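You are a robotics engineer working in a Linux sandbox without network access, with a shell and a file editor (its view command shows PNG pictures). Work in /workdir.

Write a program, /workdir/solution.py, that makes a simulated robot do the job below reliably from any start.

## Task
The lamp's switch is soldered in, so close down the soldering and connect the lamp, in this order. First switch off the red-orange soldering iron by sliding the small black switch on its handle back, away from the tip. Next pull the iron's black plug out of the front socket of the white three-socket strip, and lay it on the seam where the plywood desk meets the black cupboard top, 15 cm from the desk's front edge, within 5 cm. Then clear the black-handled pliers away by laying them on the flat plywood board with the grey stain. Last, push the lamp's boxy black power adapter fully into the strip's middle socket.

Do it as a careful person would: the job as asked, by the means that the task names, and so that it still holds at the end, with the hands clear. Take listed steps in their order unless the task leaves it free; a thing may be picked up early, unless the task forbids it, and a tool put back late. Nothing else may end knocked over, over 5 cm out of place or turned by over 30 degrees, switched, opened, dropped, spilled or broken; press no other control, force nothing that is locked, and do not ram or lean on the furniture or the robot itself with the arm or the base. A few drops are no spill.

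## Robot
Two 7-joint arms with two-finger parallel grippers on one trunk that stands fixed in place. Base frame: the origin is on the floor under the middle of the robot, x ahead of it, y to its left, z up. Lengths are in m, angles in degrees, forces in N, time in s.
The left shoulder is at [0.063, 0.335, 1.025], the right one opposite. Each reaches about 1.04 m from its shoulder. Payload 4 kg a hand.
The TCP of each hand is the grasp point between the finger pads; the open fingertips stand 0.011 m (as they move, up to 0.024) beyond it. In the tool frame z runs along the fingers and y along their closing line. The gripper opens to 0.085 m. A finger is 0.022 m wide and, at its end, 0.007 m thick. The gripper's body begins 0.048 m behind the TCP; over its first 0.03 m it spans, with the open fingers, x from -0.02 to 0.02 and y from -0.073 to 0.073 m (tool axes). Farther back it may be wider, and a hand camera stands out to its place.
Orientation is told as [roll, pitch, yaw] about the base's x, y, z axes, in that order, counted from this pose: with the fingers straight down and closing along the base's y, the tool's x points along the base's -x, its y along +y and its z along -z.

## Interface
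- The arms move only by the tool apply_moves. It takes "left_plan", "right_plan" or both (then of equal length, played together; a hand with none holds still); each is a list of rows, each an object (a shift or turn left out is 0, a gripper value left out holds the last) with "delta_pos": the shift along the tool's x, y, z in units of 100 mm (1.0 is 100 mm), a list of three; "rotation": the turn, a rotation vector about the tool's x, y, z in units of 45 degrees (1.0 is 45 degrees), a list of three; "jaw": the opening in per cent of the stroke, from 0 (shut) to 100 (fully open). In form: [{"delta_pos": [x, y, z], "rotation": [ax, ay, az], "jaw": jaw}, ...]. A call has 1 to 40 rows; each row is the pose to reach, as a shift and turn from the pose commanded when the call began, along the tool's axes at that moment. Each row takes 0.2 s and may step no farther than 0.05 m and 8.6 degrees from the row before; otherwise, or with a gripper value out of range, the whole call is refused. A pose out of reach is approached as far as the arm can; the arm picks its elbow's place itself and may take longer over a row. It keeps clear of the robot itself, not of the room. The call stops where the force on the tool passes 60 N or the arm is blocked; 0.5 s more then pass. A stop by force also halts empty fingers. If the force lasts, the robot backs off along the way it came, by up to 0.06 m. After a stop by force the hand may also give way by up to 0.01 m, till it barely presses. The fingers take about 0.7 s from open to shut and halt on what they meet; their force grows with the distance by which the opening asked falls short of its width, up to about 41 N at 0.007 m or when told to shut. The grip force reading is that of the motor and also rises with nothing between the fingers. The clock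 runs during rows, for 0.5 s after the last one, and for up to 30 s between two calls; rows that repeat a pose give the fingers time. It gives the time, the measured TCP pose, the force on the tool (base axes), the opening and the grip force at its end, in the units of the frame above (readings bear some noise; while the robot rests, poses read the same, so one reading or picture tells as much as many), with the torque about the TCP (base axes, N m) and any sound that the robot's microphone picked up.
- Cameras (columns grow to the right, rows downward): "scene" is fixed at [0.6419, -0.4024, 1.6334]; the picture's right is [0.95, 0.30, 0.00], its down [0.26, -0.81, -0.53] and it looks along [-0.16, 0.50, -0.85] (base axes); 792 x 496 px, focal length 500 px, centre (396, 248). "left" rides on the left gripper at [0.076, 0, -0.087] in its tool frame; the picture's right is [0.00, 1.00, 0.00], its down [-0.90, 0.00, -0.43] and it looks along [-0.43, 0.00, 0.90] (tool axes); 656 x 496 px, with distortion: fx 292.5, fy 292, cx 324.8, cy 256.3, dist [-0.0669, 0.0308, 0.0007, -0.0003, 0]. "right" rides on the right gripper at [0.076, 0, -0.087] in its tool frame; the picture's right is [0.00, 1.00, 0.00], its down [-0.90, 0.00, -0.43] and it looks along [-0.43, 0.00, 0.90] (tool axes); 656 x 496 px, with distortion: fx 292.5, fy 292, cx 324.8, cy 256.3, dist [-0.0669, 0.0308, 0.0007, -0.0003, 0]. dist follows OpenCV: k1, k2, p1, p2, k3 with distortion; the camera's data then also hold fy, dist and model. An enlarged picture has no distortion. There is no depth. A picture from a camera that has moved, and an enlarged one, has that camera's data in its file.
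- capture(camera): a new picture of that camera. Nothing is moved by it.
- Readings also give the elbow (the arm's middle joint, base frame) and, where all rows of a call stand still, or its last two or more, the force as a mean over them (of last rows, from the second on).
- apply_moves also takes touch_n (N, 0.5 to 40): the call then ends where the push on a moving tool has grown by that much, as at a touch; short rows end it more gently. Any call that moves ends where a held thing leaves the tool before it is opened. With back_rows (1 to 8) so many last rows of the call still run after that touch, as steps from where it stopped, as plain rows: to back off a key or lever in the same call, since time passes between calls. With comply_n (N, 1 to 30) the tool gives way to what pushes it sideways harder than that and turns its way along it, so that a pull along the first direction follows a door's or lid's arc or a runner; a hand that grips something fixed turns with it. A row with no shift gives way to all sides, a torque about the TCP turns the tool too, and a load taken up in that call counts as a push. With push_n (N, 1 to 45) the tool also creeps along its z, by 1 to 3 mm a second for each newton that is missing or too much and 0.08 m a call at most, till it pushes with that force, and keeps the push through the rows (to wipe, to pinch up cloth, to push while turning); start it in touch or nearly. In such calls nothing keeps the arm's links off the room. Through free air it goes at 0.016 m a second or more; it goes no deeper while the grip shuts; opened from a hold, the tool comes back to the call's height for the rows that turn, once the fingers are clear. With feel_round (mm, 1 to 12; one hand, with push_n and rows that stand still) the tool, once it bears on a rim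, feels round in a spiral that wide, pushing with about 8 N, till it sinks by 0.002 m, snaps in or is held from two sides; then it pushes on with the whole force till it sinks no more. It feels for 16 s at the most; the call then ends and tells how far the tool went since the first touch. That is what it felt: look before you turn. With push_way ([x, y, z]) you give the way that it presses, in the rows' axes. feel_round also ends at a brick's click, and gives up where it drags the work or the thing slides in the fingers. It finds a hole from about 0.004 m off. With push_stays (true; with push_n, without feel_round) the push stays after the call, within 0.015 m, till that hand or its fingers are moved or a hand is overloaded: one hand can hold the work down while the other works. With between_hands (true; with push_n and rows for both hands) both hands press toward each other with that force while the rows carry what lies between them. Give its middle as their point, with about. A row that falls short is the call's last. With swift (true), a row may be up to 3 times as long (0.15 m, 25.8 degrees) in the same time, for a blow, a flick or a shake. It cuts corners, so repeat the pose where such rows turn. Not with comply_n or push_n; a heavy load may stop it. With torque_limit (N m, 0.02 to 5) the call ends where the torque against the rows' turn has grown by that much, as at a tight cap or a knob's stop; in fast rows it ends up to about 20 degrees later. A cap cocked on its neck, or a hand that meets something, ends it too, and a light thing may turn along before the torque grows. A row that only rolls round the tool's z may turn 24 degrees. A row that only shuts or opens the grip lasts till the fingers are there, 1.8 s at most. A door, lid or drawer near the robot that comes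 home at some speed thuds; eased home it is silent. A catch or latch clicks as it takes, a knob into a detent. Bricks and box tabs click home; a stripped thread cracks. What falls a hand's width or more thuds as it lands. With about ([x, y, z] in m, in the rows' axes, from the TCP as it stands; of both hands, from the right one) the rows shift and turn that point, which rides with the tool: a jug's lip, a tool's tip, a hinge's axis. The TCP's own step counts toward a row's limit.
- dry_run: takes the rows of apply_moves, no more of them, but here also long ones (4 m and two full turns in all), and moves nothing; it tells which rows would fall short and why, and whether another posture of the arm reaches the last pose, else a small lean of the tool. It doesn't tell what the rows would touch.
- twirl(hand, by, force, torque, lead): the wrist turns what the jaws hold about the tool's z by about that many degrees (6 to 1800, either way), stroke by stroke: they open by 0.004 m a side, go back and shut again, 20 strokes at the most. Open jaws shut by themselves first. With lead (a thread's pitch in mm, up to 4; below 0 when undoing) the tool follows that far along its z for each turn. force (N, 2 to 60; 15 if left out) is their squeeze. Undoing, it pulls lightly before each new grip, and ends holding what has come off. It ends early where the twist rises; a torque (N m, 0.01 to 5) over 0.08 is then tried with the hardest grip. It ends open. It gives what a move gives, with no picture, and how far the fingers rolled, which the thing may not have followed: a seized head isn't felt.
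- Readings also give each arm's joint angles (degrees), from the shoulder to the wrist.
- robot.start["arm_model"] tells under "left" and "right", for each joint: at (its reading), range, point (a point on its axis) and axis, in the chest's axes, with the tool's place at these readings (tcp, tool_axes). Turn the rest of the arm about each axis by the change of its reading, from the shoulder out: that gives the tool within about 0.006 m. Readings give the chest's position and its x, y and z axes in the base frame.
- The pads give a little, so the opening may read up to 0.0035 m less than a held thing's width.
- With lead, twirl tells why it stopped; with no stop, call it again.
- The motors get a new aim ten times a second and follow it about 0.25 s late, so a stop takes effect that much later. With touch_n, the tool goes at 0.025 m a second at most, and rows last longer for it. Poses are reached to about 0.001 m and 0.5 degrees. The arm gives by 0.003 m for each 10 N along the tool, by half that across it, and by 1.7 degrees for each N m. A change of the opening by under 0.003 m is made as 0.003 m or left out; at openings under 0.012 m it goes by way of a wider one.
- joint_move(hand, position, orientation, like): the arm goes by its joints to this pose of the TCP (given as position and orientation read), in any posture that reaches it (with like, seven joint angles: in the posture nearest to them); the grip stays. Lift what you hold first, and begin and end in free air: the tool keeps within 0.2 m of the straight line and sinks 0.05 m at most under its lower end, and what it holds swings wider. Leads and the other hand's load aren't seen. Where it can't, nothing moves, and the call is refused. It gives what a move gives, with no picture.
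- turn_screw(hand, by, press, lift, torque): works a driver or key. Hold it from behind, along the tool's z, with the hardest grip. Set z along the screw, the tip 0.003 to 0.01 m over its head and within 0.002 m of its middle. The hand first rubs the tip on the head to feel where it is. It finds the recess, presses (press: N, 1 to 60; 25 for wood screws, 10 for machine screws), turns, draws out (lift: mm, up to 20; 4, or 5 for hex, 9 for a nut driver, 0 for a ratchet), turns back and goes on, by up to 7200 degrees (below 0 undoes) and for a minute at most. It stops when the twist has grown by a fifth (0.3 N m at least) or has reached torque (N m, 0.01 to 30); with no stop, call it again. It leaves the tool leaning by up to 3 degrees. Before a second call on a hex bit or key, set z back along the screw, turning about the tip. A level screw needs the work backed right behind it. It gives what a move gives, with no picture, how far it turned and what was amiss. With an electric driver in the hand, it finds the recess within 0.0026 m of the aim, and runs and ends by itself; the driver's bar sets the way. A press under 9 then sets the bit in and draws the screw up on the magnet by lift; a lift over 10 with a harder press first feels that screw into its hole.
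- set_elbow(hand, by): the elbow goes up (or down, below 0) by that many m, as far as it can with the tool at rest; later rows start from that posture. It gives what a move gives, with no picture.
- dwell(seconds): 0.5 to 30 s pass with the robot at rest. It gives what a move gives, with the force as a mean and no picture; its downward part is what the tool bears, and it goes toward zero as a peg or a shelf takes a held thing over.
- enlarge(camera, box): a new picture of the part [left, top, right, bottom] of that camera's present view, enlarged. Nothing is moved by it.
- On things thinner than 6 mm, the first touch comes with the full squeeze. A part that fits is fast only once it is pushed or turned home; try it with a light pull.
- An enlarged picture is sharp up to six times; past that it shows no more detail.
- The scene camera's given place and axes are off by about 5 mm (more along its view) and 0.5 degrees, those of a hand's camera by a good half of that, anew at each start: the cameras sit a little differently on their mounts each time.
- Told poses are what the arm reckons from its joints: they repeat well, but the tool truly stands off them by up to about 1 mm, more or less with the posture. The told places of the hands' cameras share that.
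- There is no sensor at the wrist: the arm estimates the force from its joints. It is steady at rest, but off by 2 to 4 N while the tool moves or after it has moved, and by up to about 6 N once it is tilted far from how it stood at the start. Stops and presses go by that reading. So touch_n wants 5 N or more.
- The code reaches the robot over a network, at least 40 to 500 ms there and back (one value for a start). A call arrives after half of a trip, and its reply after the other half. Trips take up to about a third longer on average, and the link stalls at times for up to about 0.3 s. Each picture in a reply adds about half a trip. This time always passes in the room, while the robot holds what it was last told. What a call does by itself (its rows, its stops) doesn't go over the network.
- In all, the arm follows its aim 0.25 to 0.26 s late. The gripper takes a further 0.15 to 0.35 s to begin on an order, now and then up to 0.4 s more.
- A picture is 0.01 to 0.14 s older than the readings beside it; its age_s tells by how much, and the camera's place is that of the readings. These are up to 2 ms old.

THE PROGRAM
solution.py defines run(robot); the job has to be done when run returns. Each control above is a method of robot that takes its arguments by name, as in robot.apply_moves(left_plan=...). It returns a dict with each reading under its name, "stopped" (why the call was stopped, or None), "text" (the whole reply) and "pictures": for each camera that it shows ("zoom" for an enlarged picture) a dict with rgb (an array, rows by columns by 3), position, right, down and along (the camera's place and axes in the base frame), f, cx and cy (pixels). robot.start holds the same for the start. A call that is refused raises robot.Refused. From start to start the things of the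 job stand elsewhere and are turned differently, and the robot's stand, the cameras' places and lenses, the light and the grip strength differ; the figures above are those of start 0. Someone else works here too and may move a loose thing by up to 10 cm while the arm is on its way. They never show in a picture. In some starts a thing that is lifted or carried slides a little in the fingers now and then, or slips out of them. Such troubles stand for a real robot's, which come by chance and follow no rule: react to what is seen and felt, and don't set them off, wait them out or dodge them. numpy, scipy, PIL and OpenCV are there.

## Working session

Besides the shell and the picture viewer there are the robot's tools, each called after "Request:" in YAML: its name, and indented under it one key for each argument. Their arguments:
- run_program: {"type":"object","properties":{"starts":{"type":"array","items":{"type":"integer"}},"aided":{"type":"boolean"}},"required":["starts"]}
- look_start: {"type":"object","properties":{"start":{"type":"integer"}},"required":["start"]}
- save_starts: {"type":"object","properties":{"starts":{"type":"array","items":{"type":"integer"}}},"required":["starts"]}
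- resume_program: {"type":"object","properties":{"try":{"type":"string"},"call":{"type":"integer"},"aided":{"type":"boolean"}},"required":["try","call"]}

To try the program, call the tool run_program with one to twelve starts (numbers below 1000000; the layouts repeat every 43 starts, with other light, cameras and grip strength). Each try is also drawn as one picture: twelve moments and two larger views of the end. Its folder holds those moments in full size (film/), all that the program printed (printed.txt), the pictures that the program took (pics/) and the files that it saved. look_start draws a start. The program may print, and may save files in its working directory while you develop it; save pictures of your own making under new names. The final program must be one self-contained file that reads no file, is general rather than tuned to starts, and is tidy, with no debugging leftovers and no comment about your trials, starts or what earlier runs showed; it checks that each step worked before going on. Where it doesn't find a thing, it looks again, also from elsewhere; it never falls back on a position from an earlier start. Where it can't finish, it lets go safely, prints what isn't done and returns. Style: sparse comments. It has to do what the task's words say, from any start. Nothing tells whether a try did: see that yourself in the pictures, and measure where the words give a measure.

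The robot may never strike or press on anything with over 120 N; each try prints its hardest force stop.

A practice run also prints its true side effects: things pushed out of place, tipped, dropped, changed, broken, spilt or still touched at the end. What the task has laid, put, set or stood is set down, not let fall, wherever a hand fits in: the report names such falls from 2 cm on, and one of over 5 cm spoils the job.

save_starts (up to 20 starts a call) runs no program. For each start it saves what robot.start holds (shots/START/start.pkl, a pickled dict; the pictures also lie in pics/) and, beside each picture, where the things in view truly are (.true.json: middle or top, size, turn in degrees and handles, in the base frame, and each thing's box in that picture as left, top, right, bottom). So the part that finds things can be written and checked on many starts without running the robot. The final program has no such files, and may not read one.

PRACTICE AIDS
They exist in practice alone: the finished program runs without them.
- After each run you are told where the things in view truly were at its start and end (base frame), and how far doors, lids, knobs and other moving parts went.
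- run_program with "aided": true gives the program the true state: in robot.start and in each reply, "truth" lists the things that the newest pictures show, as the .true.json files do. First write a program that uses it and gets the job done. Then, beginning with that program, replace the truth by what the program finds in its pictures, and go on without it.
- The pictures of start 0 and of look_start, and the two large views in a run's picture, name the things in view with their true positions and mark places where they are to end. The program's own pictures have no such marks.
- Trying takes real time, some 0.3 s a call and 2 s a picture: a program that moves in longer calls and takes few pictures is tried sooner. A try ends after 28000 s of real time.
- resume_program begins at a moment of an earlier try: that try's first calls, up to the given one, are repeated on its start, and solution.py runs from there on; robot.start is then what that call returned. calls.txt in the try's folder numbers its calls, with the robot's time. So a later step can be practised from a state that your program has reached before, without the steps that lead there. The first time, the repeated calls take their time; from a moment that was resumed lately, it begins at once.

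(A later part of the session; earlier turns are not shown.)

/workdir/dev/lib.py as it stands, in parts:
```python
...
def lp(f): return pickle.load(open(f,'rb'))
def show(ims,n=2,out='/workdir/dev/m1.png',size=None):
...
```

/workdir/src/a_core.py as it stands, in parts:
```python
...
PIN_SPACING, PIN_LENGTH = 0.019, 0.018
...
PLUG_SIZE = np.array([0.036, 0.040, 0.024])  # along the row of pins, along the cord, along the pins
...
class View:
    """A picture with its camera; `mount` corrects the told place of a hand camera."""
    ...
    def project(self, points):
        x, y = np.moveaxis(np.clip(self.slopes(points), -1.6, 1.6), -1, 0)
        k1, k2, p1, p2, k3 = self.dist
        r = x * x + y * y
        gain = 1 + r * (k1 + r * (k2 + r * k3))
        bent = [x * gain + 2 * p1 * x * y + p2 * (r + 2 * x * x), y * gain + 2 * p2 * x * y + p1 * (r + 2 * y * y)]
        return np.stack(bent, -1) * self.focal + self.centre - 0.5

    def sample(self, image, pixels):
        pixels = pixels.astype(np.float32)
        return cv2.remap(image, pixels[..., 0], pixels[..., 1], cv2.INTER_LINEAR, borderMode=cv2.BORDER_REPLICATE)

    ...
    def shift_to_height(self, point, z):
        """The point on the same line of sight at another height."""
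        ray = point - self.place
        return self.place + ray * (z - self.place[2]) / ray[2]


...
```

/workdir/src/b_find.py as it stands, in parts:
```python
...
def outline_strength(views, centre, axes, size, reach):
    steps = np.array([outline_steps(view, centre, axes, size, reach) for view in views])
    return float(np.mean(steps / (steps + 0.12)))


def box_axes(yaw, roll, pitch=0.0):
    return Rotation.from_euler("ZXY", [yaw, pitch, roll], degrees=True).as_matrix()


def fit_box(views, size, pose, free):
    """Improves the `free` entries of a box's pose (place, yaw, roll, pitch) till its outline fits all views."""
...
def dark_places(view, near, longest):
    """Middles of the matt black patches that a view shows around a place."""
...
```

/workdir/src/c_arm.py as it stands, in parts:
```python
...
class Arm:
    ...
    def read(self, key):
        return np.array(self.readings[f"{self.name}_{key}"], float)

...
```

```bash
cd /workdir && cat dev/lib.py dev/v2.py dev/t5.py; R=runs/027_start102; python3 dev/v2.py 3 $R/v036*.pkl $R/v037*.pkl $R/v038*.pkl $R/v009*.pkl $R/v010*.pkl $R/v011*.pkl $R/v039*.pkl $R/v040*.pkl $R/v041*.pkl
```

```text
import sys,pickle,glob,json,os
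src=''.join(open(f).read() for f in sorted(glob.glob('/workdir/src/[ab]_*.py')))
exec(compile(src,'src','exec'),globals())
def _log(*a): pass
def lp(f): return pickle.load(open(f,'rb'))
def show(ims,n=2,out='/workdir/dev/m1.png',size=None):
    t=[]
    for im in ims:
        im=np.asarray(im)
        if im.dtype==bool: im=im*255
        im=np.clip(im,0,255).astype(np.uint8)
        if im.ndim==2: im=np.dstack([im]*3)
        if size: 
            sc=min(size[0]/im.shape[1],size[1]/im.shape[0]); im=cv2.resize(im,None,fx=sc,fy=sc,interpolation=cv2.INTER_AREA if sc<1 else cv2.INTER_LINEAR)
        t.append(im)
    H=max(i.shape[0] for i in t)+3; W=max(i.shape[1] for i in t)+3
    c=np.zeros((H*((len(t)+n-1)//n),W*n,3),np.uint8)
    for k,im in enumerate(t): c[k//n*H:k//n*H+im.shape[0],k%n*W:k%n*W+im.shape[1]]=im
    cv2.imwrite(out,c[:,:,::-1])
def label(im,s):
    im=np.ascontiguousarray(np.clip(im,0,255).astype(np.uint8))
    if im.ndim==2: im=np.dstack([im]*3).copy()
    cv2.putText(im,str(s),(4,18),0,0.6,(255,0,255),2); return im
exec(open('/workdir/dev/lib.py').read())
ims=[]
for f in sys.argv[2:]:
    ims.append(label(lp(f)['pic']['rgb'],f.split('/')[-2][4:]+' '+os.path.basename(f)[:-4]))
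show(ims,int(sys.argv[1]),size=(500,380))
exec(open('/workdir/dev/lib.py').read())
import time
def V(f):
    D=lp(glob.glob(f+'*')[0]); return View(D['pic'],D['mount'])
for grp in ([f'runs/026_start102/v{n:03d}' for n in g] for g in ((1,2,3),(6,7,8),(11,12,13))):
    vs=[V(f) for f in grp]; t0=time.time()
    fits=find_plug(vs,np.array([0.59,0.3,0.785]),90)
    print(grp[0],round(time.time()-t0,1))
    for v,p in sorted(fits,key=lambda f:-f[0])[:9]: print('  %.3f'%v,p[:3].round(4),p[3:].round())
```

View /workdir/dev/m1.png

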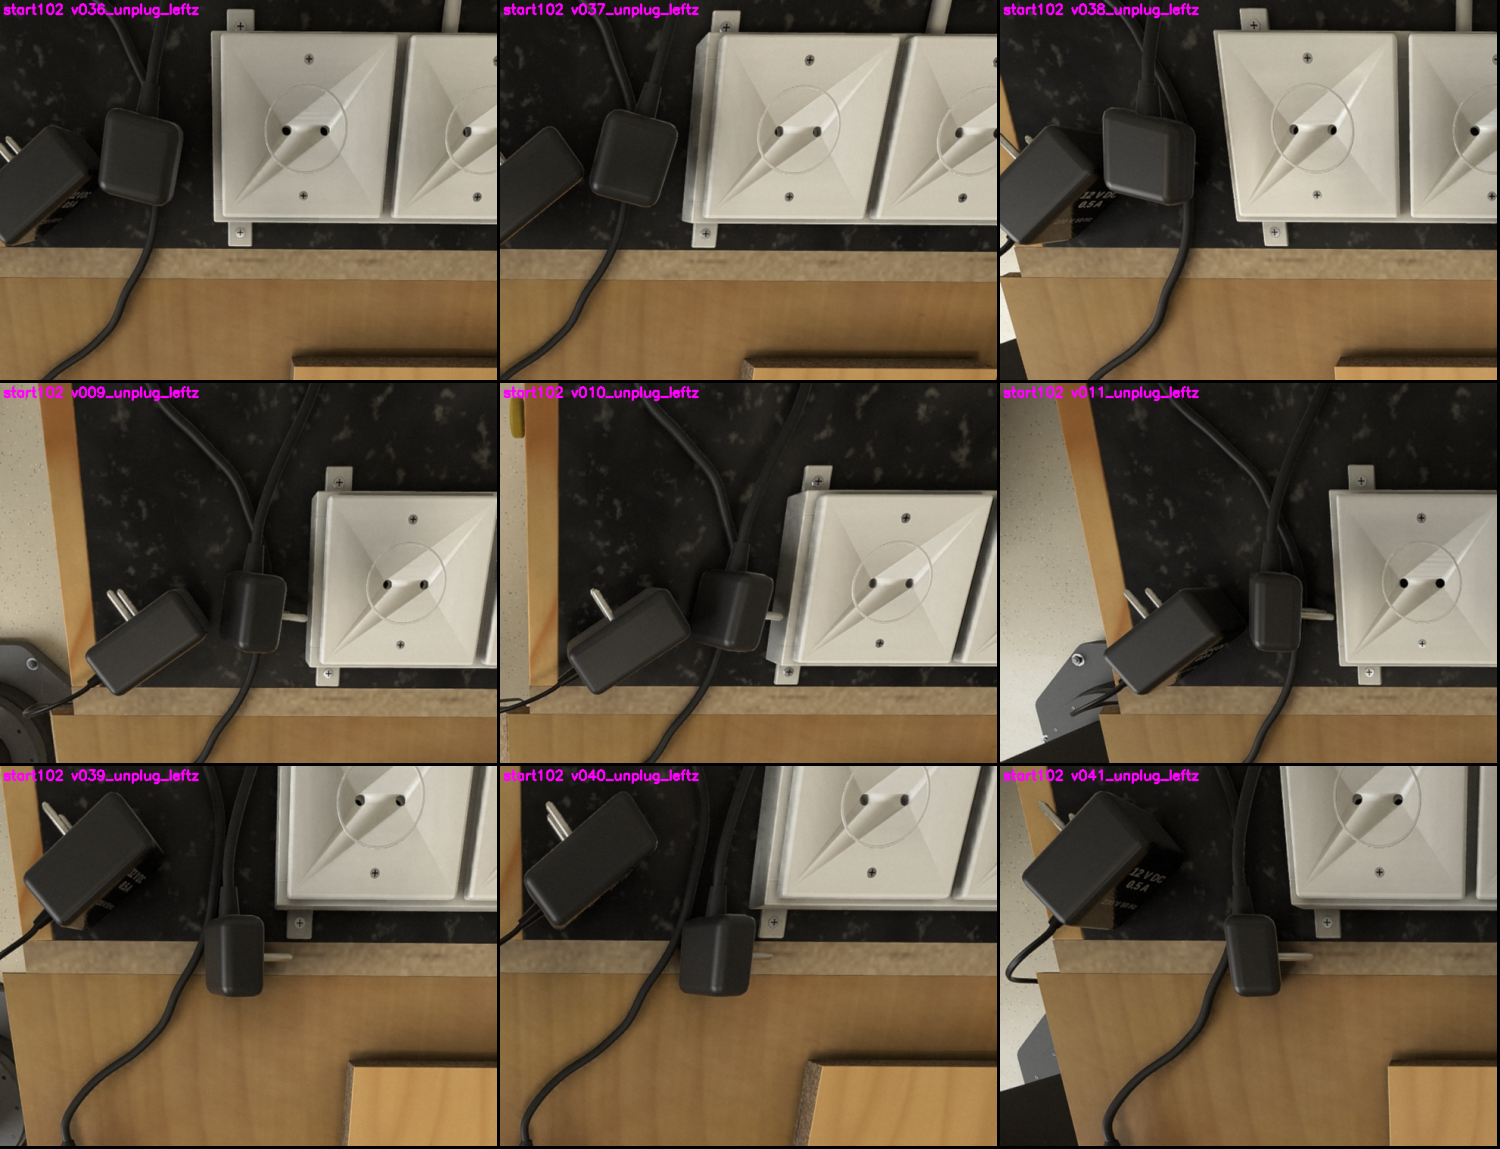

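```bash
cd /workdir && cat > dev/t6.py <<'EOF'
exec(open('/workdir/dev/lib.py').read())
import time,re,ast
from multiprocessing import Pool
def V(f):
    D=lp(f); return View(D['pic'],D['mount'])
def groups(run):
    L=open(run+'/log.txt').read().split('\n'); G=[]; cur=[]
    for l in L:
        m=re.match(r'\s+PIC (\S+) (.*)',l)
        if m: cur.append((run+'/'+m[1]+'.pkl',[t for t in ast.literal_eval(m[2]) if t[0]=='on plug']))
        if l.startswith('NOTE plug') and len(cur)>=3: G.append(([c[0] for c in cur[-3:]],cur[-1][1][0] if cur[-1][1] else None)); cur=[]
    return G
def pin_line(view, centre, axes):
    blue = view.rgb[..., 2].astype(np.float32)
    across, along = np.meshgrid(np.arange(-10, 10.5, 0.5) / 1000, np.linspace(0.019, 0.027, 6))
    local = np.stack([np.full_like(across, PIN_SPACING / 2), across, along], -1)
    p = np.log(view.sample(blue, view.project(centre + local @ axes.T)).mean(0) + 20)
    p = ndimage.uniform_filter1d(p,3)
    return (p[9:-9] - np.maximum(p[:-18], p[18:])).max()
def job(g):
    files,tr=g; views=[V(f) for f in files]; near=np.array([tr[1][0]+0.01,tr[1][1]-0.01,0.785]); cord=90; t0=time.time()
    rough = [fit_box(views[:1], PLUG_SIZE, [*place, cord - 90 + yaw, 0, 0], [0, 1, 3])
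             for place in dark_places(views[0], near, 0.06) for yaw in (-28, 0, 28)]
    fits=[]
    for _, pose in sorted(rough, key=lambda fit: -fit[0])[:6]:
        line = [views[0].shift_to_height(pose[:3], near[2] + rise) for rise in np.arange(-0.02, 0.04, 0.004)]
        place = max(line, key=lambda p: outline_strength(views, p, box_axes(pose[3], 0), PLUG_SIZE, 0.004))
        fits.append(fit_box(views, PLUG_SIZE, [*place, pose[3], 0, 0], [0, 1, 2, 3, 5]))
    v,pose=max(fits,key=lambda f:f[0]); out=f'{files[0][5:8]} {files[0][-21:-17]} {tr[1:]} | {v:.3f} {pose[:3].round(3)} {pose[3:].round()}'
    for s in (1,-1):
        v2,p2=fit_box(views,PLUG_SIZE,[*pose[:4],60*s,0],[0,1,2,3,5])
        ax=box_axes(*p2[3:])@np.diag([-s,s,-1])
        ax0=box_axes(pose[3],60*s)@np.diag([-s,s,-1])
        out+=f' | {v2:.3f} z{p2[2]:.3f} '+str(np.round([pin_line(w,p2[:3],ax) for w in views],2))+str(np.round([pin_line(w,pose[:3],ax0) for w in views],2))
    return out+f' {time.time()-t0:.1f}s'
if __name__=='__main__':
    G=[g for r in sys.argv[1:] for g in groups(r) if g[1]]
    with Pool(4) as p:
        for o in p.map(job,G): print(o)
EOF
nproc; grep -c "NOTE plug" runs/026_start102/log.txt; python3 dev/t6.py runs/027_start102
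```

```text
2
0
027 v000 ([0.655, 0.36, 0.783], 180.0, 0) | 0.696 [0.655 0.361 0.788] [-0.  0.  0.] | 0.609 z0.792 [0.03 0.01 0.01][-0.03  0.    0.01] | 0.651 z0.793 [-0.01 -0.01 -0.02][-0.01 -0.01  0.03] 3.4s
027 v003 ([0.655, 0.36, 0.795], 180.0, 1) | 0.772 [0.655 0.362 0.801] [-0.  0.  5.] | 0.669 z0.809 [-0.01 -0.06 -0.  ][-0.02 -0.07  0.01] | 0.706 z0.806 [-0.05 -0.03 -0.05][-0.05 -0.03 -0.05] 2.6s
027 v006 ([0.581, 0.361, 0.771], 162.0, 54) | 0.533 [0.588 0.322 0.767] [1. 0. 7.] | 0.539 z0.767 [-0.03  0.05 -0.02][-0.02  0.05 -0.02] | 0.523 z0.758 [0.07 0.07 0.08][0.06 0.08 0.06] 3.1s
027 v009 ([0.583, 0.344, 0.768], 172.0, 65) | 0.527 [0.587 0.329 0.786] [ -1.   0. -11.] | 0.490 z0.786 [ 0.04  0.2  -0.01][-0.01  0.21 -0.04] | 0.499 z0.790 [0.04 0.03 0.06][0.04 0.02 0.04] 3.0s
027 v012 ([0.577, 0.339, 0.77], 171.0, 58) | 0.546 [0.588 0.321 0.763] [-1.  0.  2.] | 0.479 z0.764 [0.21 0.04 0.09][0.35 0.29 0.1 ] | 0.606 z0.758 [0.05 0.07 0.09][0.06 0.08 0.08] 3.1s
027 v015 ([0.599, 0.29, 0.771], 179.0, 3) | 0.681 [0.599 0.291 0.776] [-2.  0. 11.] | 0.579 z0.777 [-0.13 -0.02  0.25][-0.12  0.05  0.27] | 0.641 z0.781 [0.14 0.15 0.08][0.15 0.14 0.08] 2.4s
027 v018 ([0.599, 0.29, 0.771], 179.0, 3) | 0.694 [0.598 0.291 0.776] [-2.  0. 10.] | 0.645 z0.781 [0.14 0.06 0.23][-0.08  0.05  0.21] | 0.630 z0.782 [0.16 0.17 0.1 ][0.15 0.15 0.11] 2.6s
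027 v021 ([0.655, 0.367, 0.801], 179.0, 8) | 0.737 [0.655 0.37  0.805] [-0.  0.  8.] | 0.620 z0.813 [-0.    0.01  0.  ][-0.02 -0.04  0.  ] | 0.637 z0.808 [-0.03  0.01  0.05][-0.04  0.    0.08] 3.0s
027 v024 ([0.577, 0.343, 0.771], 167.0, 5) | 0.615 [0.579 0.343 0.781] [-10.   0.  -7.] | 0.608 z0.782 [ 0.01 -0.    0.04][ 0.   -0.03  0.06] | 0.567 z0.787 [0.02 0.06 0.03][-0.06 -0.03  0.01] 3.0s
027 v027 ([0.597, 0.289, 0.771], 180.0, 5) | 0.688 [0.596 0.29  0.776] [-0.  0.  9.] | 0.590 z0.777 [0.16 0.05 0.18][0.17 0.06 0.18] | 0.641 z0.782 [0.11 0.14 0.08][0.1  0.13 0.08] 2.8s
027 v030 ([0.597, 0.289, 0.771], 180.0, 5) | 0.689 [0.596 0.29  0.776] [-1.  0.  9.] | 0.649 z0.780 [0.17 0.04 0.16][0.15 0.05 0.17] | 0.630 z0.782 [0.09 0.17 0.06][0.11 0.15 0.09] 2.5s
027 v033 ([0.656, 0.368, 0.801], 180.0, 9) | 0.791 [0.656 0.372 0.806] [-0.  0. -5.] | 0.632 z0.814 [-0.02  0.04 -0.01][-0.03 -0.01 -0.02] | 0.643 z0.811 [-0.04  0.02  0.11][-0.04 -0.    0.08] 3.6s
027 v036 ([0.573, 0.347, 0.771], 166.0, 5) | 0.650 [0.573 0.348 0.779] [-14.   0.   3.] | 0.617 z0.780 [ 0.05 -0.03  0.  ][ 0.06 -0.03 -0.06] | 0.600 z0.788 [-0.02 -0.04  0.01][ 0.03 -0.06  0.14] 2.5s
027 v039 ([0.594, 0.289, 0.768], -179.0, 68) | 0.516 [0.587 0.291 0.763] [ -9.   0. -13.] | 0.450 z0.761 [0.07 0.18 0.07][0.13 0.11 0.04] | 0.549 z0.766 [0.62 0.24 0.65][0.56 0.25 0.45] 2.4s
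027 v042 ([0.614, 0.29, 0.771], -174.0, 4) | 0.632 [0.614 0.291 0.778] [ 5.  0. 10.] | 0.564 z0.780 [0.02 0.05 0.03][0.04 0.08 0.05] | 0.569 z0.774 [-0.05  0.01 -0.1 ][-0.04  0.   -0.09] 3.0s
027 v045 ([0.614, 0.29, 0.771], -174.0, 4) | 0.655 [0.613 0.291 0.777] [5. 0. 9.] | 0.572 z0.777 [0.04 0.05 0.04][0.05 0.06 0.06] | 0.639 z0.782 [-0.04 -0.01 -0.02][-0.02 -0.02 -0.07] 2.5s
027 v048 ([0.655, 0.368, 0.801], 180.0, 9) | 0.732 [0.655 0.372 0.805] [-0.  0. 11.] | 0.622 z0.814 [-0.04  0.02 -0.02][-0.03 -0.03 -0.  ] | 0.635 z0.808 [-0.02  0.01  0.05][-0.04  0.    0.08] 3.0s
027 v051 ([0.587, 0.32, 0.771], 176.0, 4) | 0.650 [0.587 0.321 0.776] [-4.  0.  4.] | 0.652 z0.781 [-0.01  0.02 -0.02][-0.    0.   -0.01] | 0.566 z0.782 [ 0.17 -0.09  0.14][ 0.07 -0.08 -0.  ] 2.5s
027 v054 ([0.588, 0.289, 0.768], 179.0, 68) | 0.497 [0.577 0.291 0.779] [-4.  0.  4.] | 0.485 z0.772 [0.07 0.22 0.04][0.   0.11 0.05] | 0.584 z0.769 [0.68 0.26 0.74][0.73 0.2  1.06] 2.9s
027 v057 ([0.598, 0.287, 0.771], 179.0, 3) | 0.679 [0.597 0.288 0.775] [-1.  0.  9.] | 0.563 z0.777 [0.18 0.03 0.28][0.18 0.03 0.24] | 0.627 z0.781 [0.14 0.15 0.23][0.15 0.14 0.21] 1.5s
027 v060 ([0.598, 0.287, 0.771], 179.0, 3) | 0.689 [0.597 0.288 0.776] [-1.  0.  8.] | 0.638 z0.781 [0.15 0.02 0.24][0.19 0.04 0.21] | 0.624 z0.782 [0.17 0.17 0.22][0.13 0.13 0.2 ] 1.8s
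027 v063 ([0.656, 0.367, 0.801], -180.0, 9) | 0.791 [0.656 0.37  0.806] [ 0.  0. -6.] | 0.625 z0.813 [-0.06  0.05 -0.01][-0.03 -0.   -0.03] | 0.636 z0.810 [-0.03  0.02  0.05][-0.05 -0.01  0.09] 2.9s
027 v066 ([0.594, 0.283, 0.771], 178.0, 2) | 0.669 [0.594 0.285 0.776] [-1.  0. 11.] | 0.624 z0.781 [ 0.19  0.05 -0.04][ 0.17  0.06 -0.05] | 0.632 z0.781 [0.16 0.14 0.19][0.14 0.11 0.19] 3.0s
```

```bash
cd /workdir && python3 - <<'EOF'
s=open('dev/t6.py').read()
a=s.index('    fits=[]'); b=s.index("if __name__")
s=s[:a]+'''    fits=[]
    for _, pose in sorted(rough, key=lambda fit: -fit[0])[:6]:
        line = [views[0].shift_to_height(pose[:3], 0.75 + rise) for rise in np.arange(0.028, 0.062, 0.004)]
        place = max(line, key=lambda p: outline_strength(views, p, box_axes(pose[3], 0), PLUG_SIZE, 0.004))
        v,p=fit_box(views, PLUG_SIZE, [*place, pose[3], 0, 0], [0, 1, 2, 3, 5]); fits.append((v,p,0,0))
        for s in (1,-1):
          for fl in (0,0.03):
            v,p=fit_box(views, PLUG_SIZE, [*views[0].shift_to_height(pose[:3],0.7695+fl), pose[3], 60*s, 0], [0, 1, 3])
            g=np.mean([min(pin_line(w,p[:3],box_axes(*p[3:])@np.diag([-s,s,-1])),0.6) for w in views])
            fits.append((v,p,g,s*(1+(fl>0))))
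    out=f'{files[0][5:8]} {files[0][-21:-17]} {tr[1:]}'
    for k in ((0,),(1,),(-1,),(2,-2)):
        v,p,g,_=max((f for f in fits if f[3] in k),key=lambda f:f[0]+0.15*f[2])
        out+=f' | {v:.3f} g{g:.2f} {p[:3].round(3)} {p[3]:.0f}' if k!=(2,-2) else f' | {v:.3f} g{g:.2f}'
    return out+f' {time.time()-t0:.1f}s'
'''+s[b:].replace('Pool(4)','Pool(2)')
open('dev/t6.py','w').write(s)
EOF
python3 dev/t6.py runs/027_start102
```

```text
027 v000 ([0.655, 0.36, 0.783], 180.0, 0) | 0.697 g0.00 [0.655 0.361 0.788] -0 | 0.436 g-0.01 [0.657 0.36  0.77 ] -2 | 0.464 g0.00 [0.657 0.36  0.77 ] -0 | 0.588 g0.00 2.8s
027 v003 ([0.655, 0.36, 0.795], 180.0, 1) | 0.772 g0.00 [0.655 0.362 0.801] -0 | 0.452 g0.08 [0.679 0.386 0.77 ] 6 | 0.505 g-0.00 [0.679 0.385 0.77 ] 1 | 0.643 g-0.04 2.6s
027 v006 ([0.581, 0.361, 0.771], 162.0, 54) | 0.518 g0.00 [0.591 0.322 0.775] 0 | 0.527 g0.00 [0.589 0.321 0.77 ] -1 | 0.459 g0.60 [0.575 0.364 0.77 ] -16 | 0.415 g0.40 2.4s
027 v009 ([0.583, 0.344, 0.768], 172.0, 65) | 0.539 g0.00 [0.59  0.328 0.78 ] 0 | 0.511 g0.16 [0.589 0.327 0.77 ] 2 | 0.492 g0.00 [0.595 0.326 0.77 ] 7 | 0.438 g0.07 2.6s
027 v012 ([0.577, 0.339, 0.77], 171.0, 58) | 0.514 g0.00 [0.568 0.342 0.776] -10 | 0.479 g0.26 [0.59  0.321 0.77 ] -1 | 0.541 g0.60 [0.57 0.34 0.77] -8 | 0.442 g0.19 2.6s
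027 v015 ([0.599, 0.29, 0.771], 179.0, 3) | 0.681 g0.00 [0.599 0.291 0.776] -2 | 0.501 g0.06 [0.601 0.289 0.77 ] -2 | 0.509 g0.13 [0.601 0.29  0.77 ] 1 | 0.474 g0.07 2.2s
027 v018 ([0.599, 0.29, 0.771], 179.0, 3) | 0.694 g0.00 [0.598 0.291 0.776] -2 | 0.491 g0.05 [0.601 0.289 0.77 ] -1 | 0.513 g0.12 [0.601 0.29  0.77 ] -0 | 0.476 g0.15 2.3s
027 v021 ([0.655, 0.367, 0.801], 179.0, 8) | 0.737 g0.00 [0.655 0.37  0.805] -0 | 0.476 g-0.02 [0.68  0.386 0.77 ] 14 | 0.493 g-0.00 [0.679 0.385 0.77 ] 0 | 0.555 g0.00 2.7s
027 v024 ([0.577, 0.343, 0.771], 167.0, 5) | 0.616 g0.00 [0.579 0.343 0.781] -11 | 0.540 g0.01 [0.575 0.343 0.77 ] -12 | 0.434 g0.03 [0.579 0.344 0.77 ] -12 | 0.434 g0.04 2.5s
027 v027 ([0.597, 0.289, 0.771], 180.0, 5) | 0.687 g0.00 [0.596 0.29  0.776] -0 | 0.496 g0.07 [0.597 0.288 0.77 ] -0 | 0.517 g0.11 [0.599 0.289 0.77 ] 2 | 0.479 g0.13 2.3s
027 v030 ([0.597, 0.289, 0.771], 180.0, 5) | 0.689 g0.00 [0.596 0.29  0.776] -1 | 0.501 g0.09 [0.597 0.288 0.77 ] -0 | 0.531 g0.03 [0.598 0.289 0.77 ] 7 | 0.473 g0.13 2.2s
027 v033 ([0.656, 0.368, 0.801], 180.0, 9) | 0.790 g0.00 [0.656 0.372 0.806] -0 | 0.396 g-0.01 [0.719 0.385 0.77 ] -3 | 0.495 g0.00 [0.623 0.385 0.77 ] -0 | 0.564 g0.02 2.7s
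027 v036 ([0.573, 0.347, 0.771], 166.0, 5) | 0.651 g0.00 [0.572 0.347 0.778] -14 | 0.536 g0.04 [0.57  0.346 0.77 ] -10 | 0.445 g0.08 [0.596 0.322 0.77 ] 3 | 0.461 g-0.01 2.3s
027 v039 ([0.594, 0.289, 0.768], -179.0, 68) | 0.525 g0.00 [0.584 0.291 0.769] -1 | 0.463 g0.15 [0.589 0.291 0.77 ] 4 | 0.536 g0.47 [0.586 0.291 0.77 ] 3 | 0.416 g0.30 2.3s
027 v042 ([0.614, 0.29, 0.771], -174.0, 4) | 0.636 g0.00 [0.613 0.291 0.777] 4 | 0.480 g0.04 [0.617 0.29  0.77 ] 8 | 0.539 g-0.06 [0.615 0.29  0.77 ] 10 | 0.484 g0.13 2.3s
027 v045 ([0.614, 0.29, 0.771], -174.0, 4) | 0.655 g0.00 [0.613 0.291 0.777] 5 | 0.493 g0.04 [0.616 0.29  0.77 ] 5 | 0.537 g-0.03 [0.616 0.29  0.77 ] 7 | 0.476 g0.18 2.3s
027 v048 ([0.655, 0.368, 0.801], 180.0, 9) | 0.780 g0.00 [0.655 0.371 0.807] 0 | 0.395 g0.08 [0.743 0.426 0.77 ] 0 | 0.423 g0.05 [0.743 0.424 0.77 ] -2 | 0.552 g0.01 2.4s
027 v051 ([0.587, 0.32, 0.771], 176.0, 4) | 0.650 g0.00 [0.587 0.321 0.776] -4 | 0.516 g0.03 [0.586 0.32  0.77 ] 5 | 0.491 g0.04 [0.591 0.321 0.77 ] -6 | 0.453 g0.10 2.6s
027 v054 ([0.588, 0.289, 0.768], 179.0, 68) | 0.522 g0.00 [0.577 0.291 0.772] 2 | 0.461 g0.10 [0.583 0.291 0.77 ] -3 | 0.577 g0.48 [0.579 0.291 0.77 ] -4 | 0.436 g0.18 2.3s
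027 v057 ([0.598, 0.287, 0.771], 179.0, 3) | 0.678 g0.00 [0.597 0.288 0.775] -1 | 0.498 g0.05 [0.598 0.286 0.77 ] -1 | 0.520 g0.13 [0.599 0.287 0.77 ] 0 | 0.424 g0.09 2.1s
027 v060 ([0.598, 0.287, 0.771], 179.0, 3) | 0.689 g0.00 [0.597 0.288 0.776] -1 | 0.480 g0.03 [0.6   0.286 0.77 ] -2 | 0.520 g0.13 [0.6   0.287 0.77 ] -1 | 0.454 g0.08 2.1s
027 v063 ([0.656, 0.367, 0.801], -180.0, 9) | 0.791 g0.00 [0.656 0.37  0.806] 0 | 0.477 g-0.02 [0.68  0.386 0.77 ] 14 | 0.497 g-0.01 [0.679 0.385 0.77 ] 0 | 0.573 g0.01 2.7s
027 v066 ([0.594, 0.283, 0.771], 178.0, 2) | 0.669 g0.00 [0.594 0.285 0.776] -1 | 0.492 g0.09 [0.595 0.283 0.77 ] -2 | 0.524 g0.14 [0.595 0.284 0.77 ] 6 | 0.441 g0.10 2.4s
```

```bash
cd /workdir && cat > dev/t7.py <<'EOF'
exec(open('/workdir/dev/t6.py').read().split('def job')[0])
ims=[]
for files,tr in groups('runs/027_start102'):
    if tr[3]<40: continue
    views=[V(f) for f in files]; near=np.array([tr[1][0]+0.01,tr[1][1]-0.01,0.785])
    P=dark_places(views[0], near, 0.06)
    im=np.clip(views[0].rgb.astype(float)*2,0,255).astype(np.uint8).copy()
    for p in P: cv2.circle(im,tuple(int(v) for v in views[0].project(p)),4,(255,0,0),-1)
    ims.append(im); print(files[0],tr,np.round(P,3).tolist())
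show(ims,3,size=(500,380))
EOF
python3 dev/t7.py
```

```text
runs/027_start102/v006_unplug_leftz.pkl ('on plug', [0.581, 0.361, 0.771], 162.0, 54) [[0.584, 0.32, 0.785], [0.584, 0.362, 0.785], [0.523, 0.32, 0.785], [0.572, 0.368, 0.785], [0.576, 0.362, 0.785], [0.516, 0.314, 0.785], [0.636, 0.365, 0.785], [0.71, 0.359, 0.785]]
runs/027_start102/v009_unplug_leftz.pkl ('on plug', [0.583, 0.344, 0.768], 172.0, 65) [[0.588, 0.332, 0.785], [0.55, 0.324, 0.785], [0.586, 0.326, 0.785], [0.556, 0.386, 0.785], [0.513, 0.378, 0.785], [0.585, 0.433, 0.785], [0.519, 0.33, 0.785], [0.513, 0.324, 0.785]]
runs/027_start102/v012_unplug_leftz.pkl ('on plug', [0.577, 0.339, 0.77], 171.0, 58) [[0.545, 0.316, 0.785], [0.587, 0.317, 0.785], [0.59, 0.39, 0.785], [0.508, 0.382, 0.785], [0.513, 0.33, 0.785], [0.573, 0.339, 0.785], [0.503, 0.324, 0.785], [0.632, 0.362, 0.785]]
runs/027_start102/v039_unplug_leftz.pkl ('on plug', [0.594, 0.289, 0.768], -179.0, 68) [[0.52, 0.341, 0.785], [0.564, 0.354, 0.785], [0.586, 0.296, 0.785], [0.52, 0.333, 0.785], [0.626, 0.341, 0.785]]
runs/027_start102/v054_unplug_leftz.pkl ('on plug', [0.588, 0.289, 0.768], 179.0, 68) [[0.587, 0.294, 0.785], [0.519, 0.334, 0.785], [0.581, 0.292, 0.785], [0.63, 0.355, 0.785]]
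```

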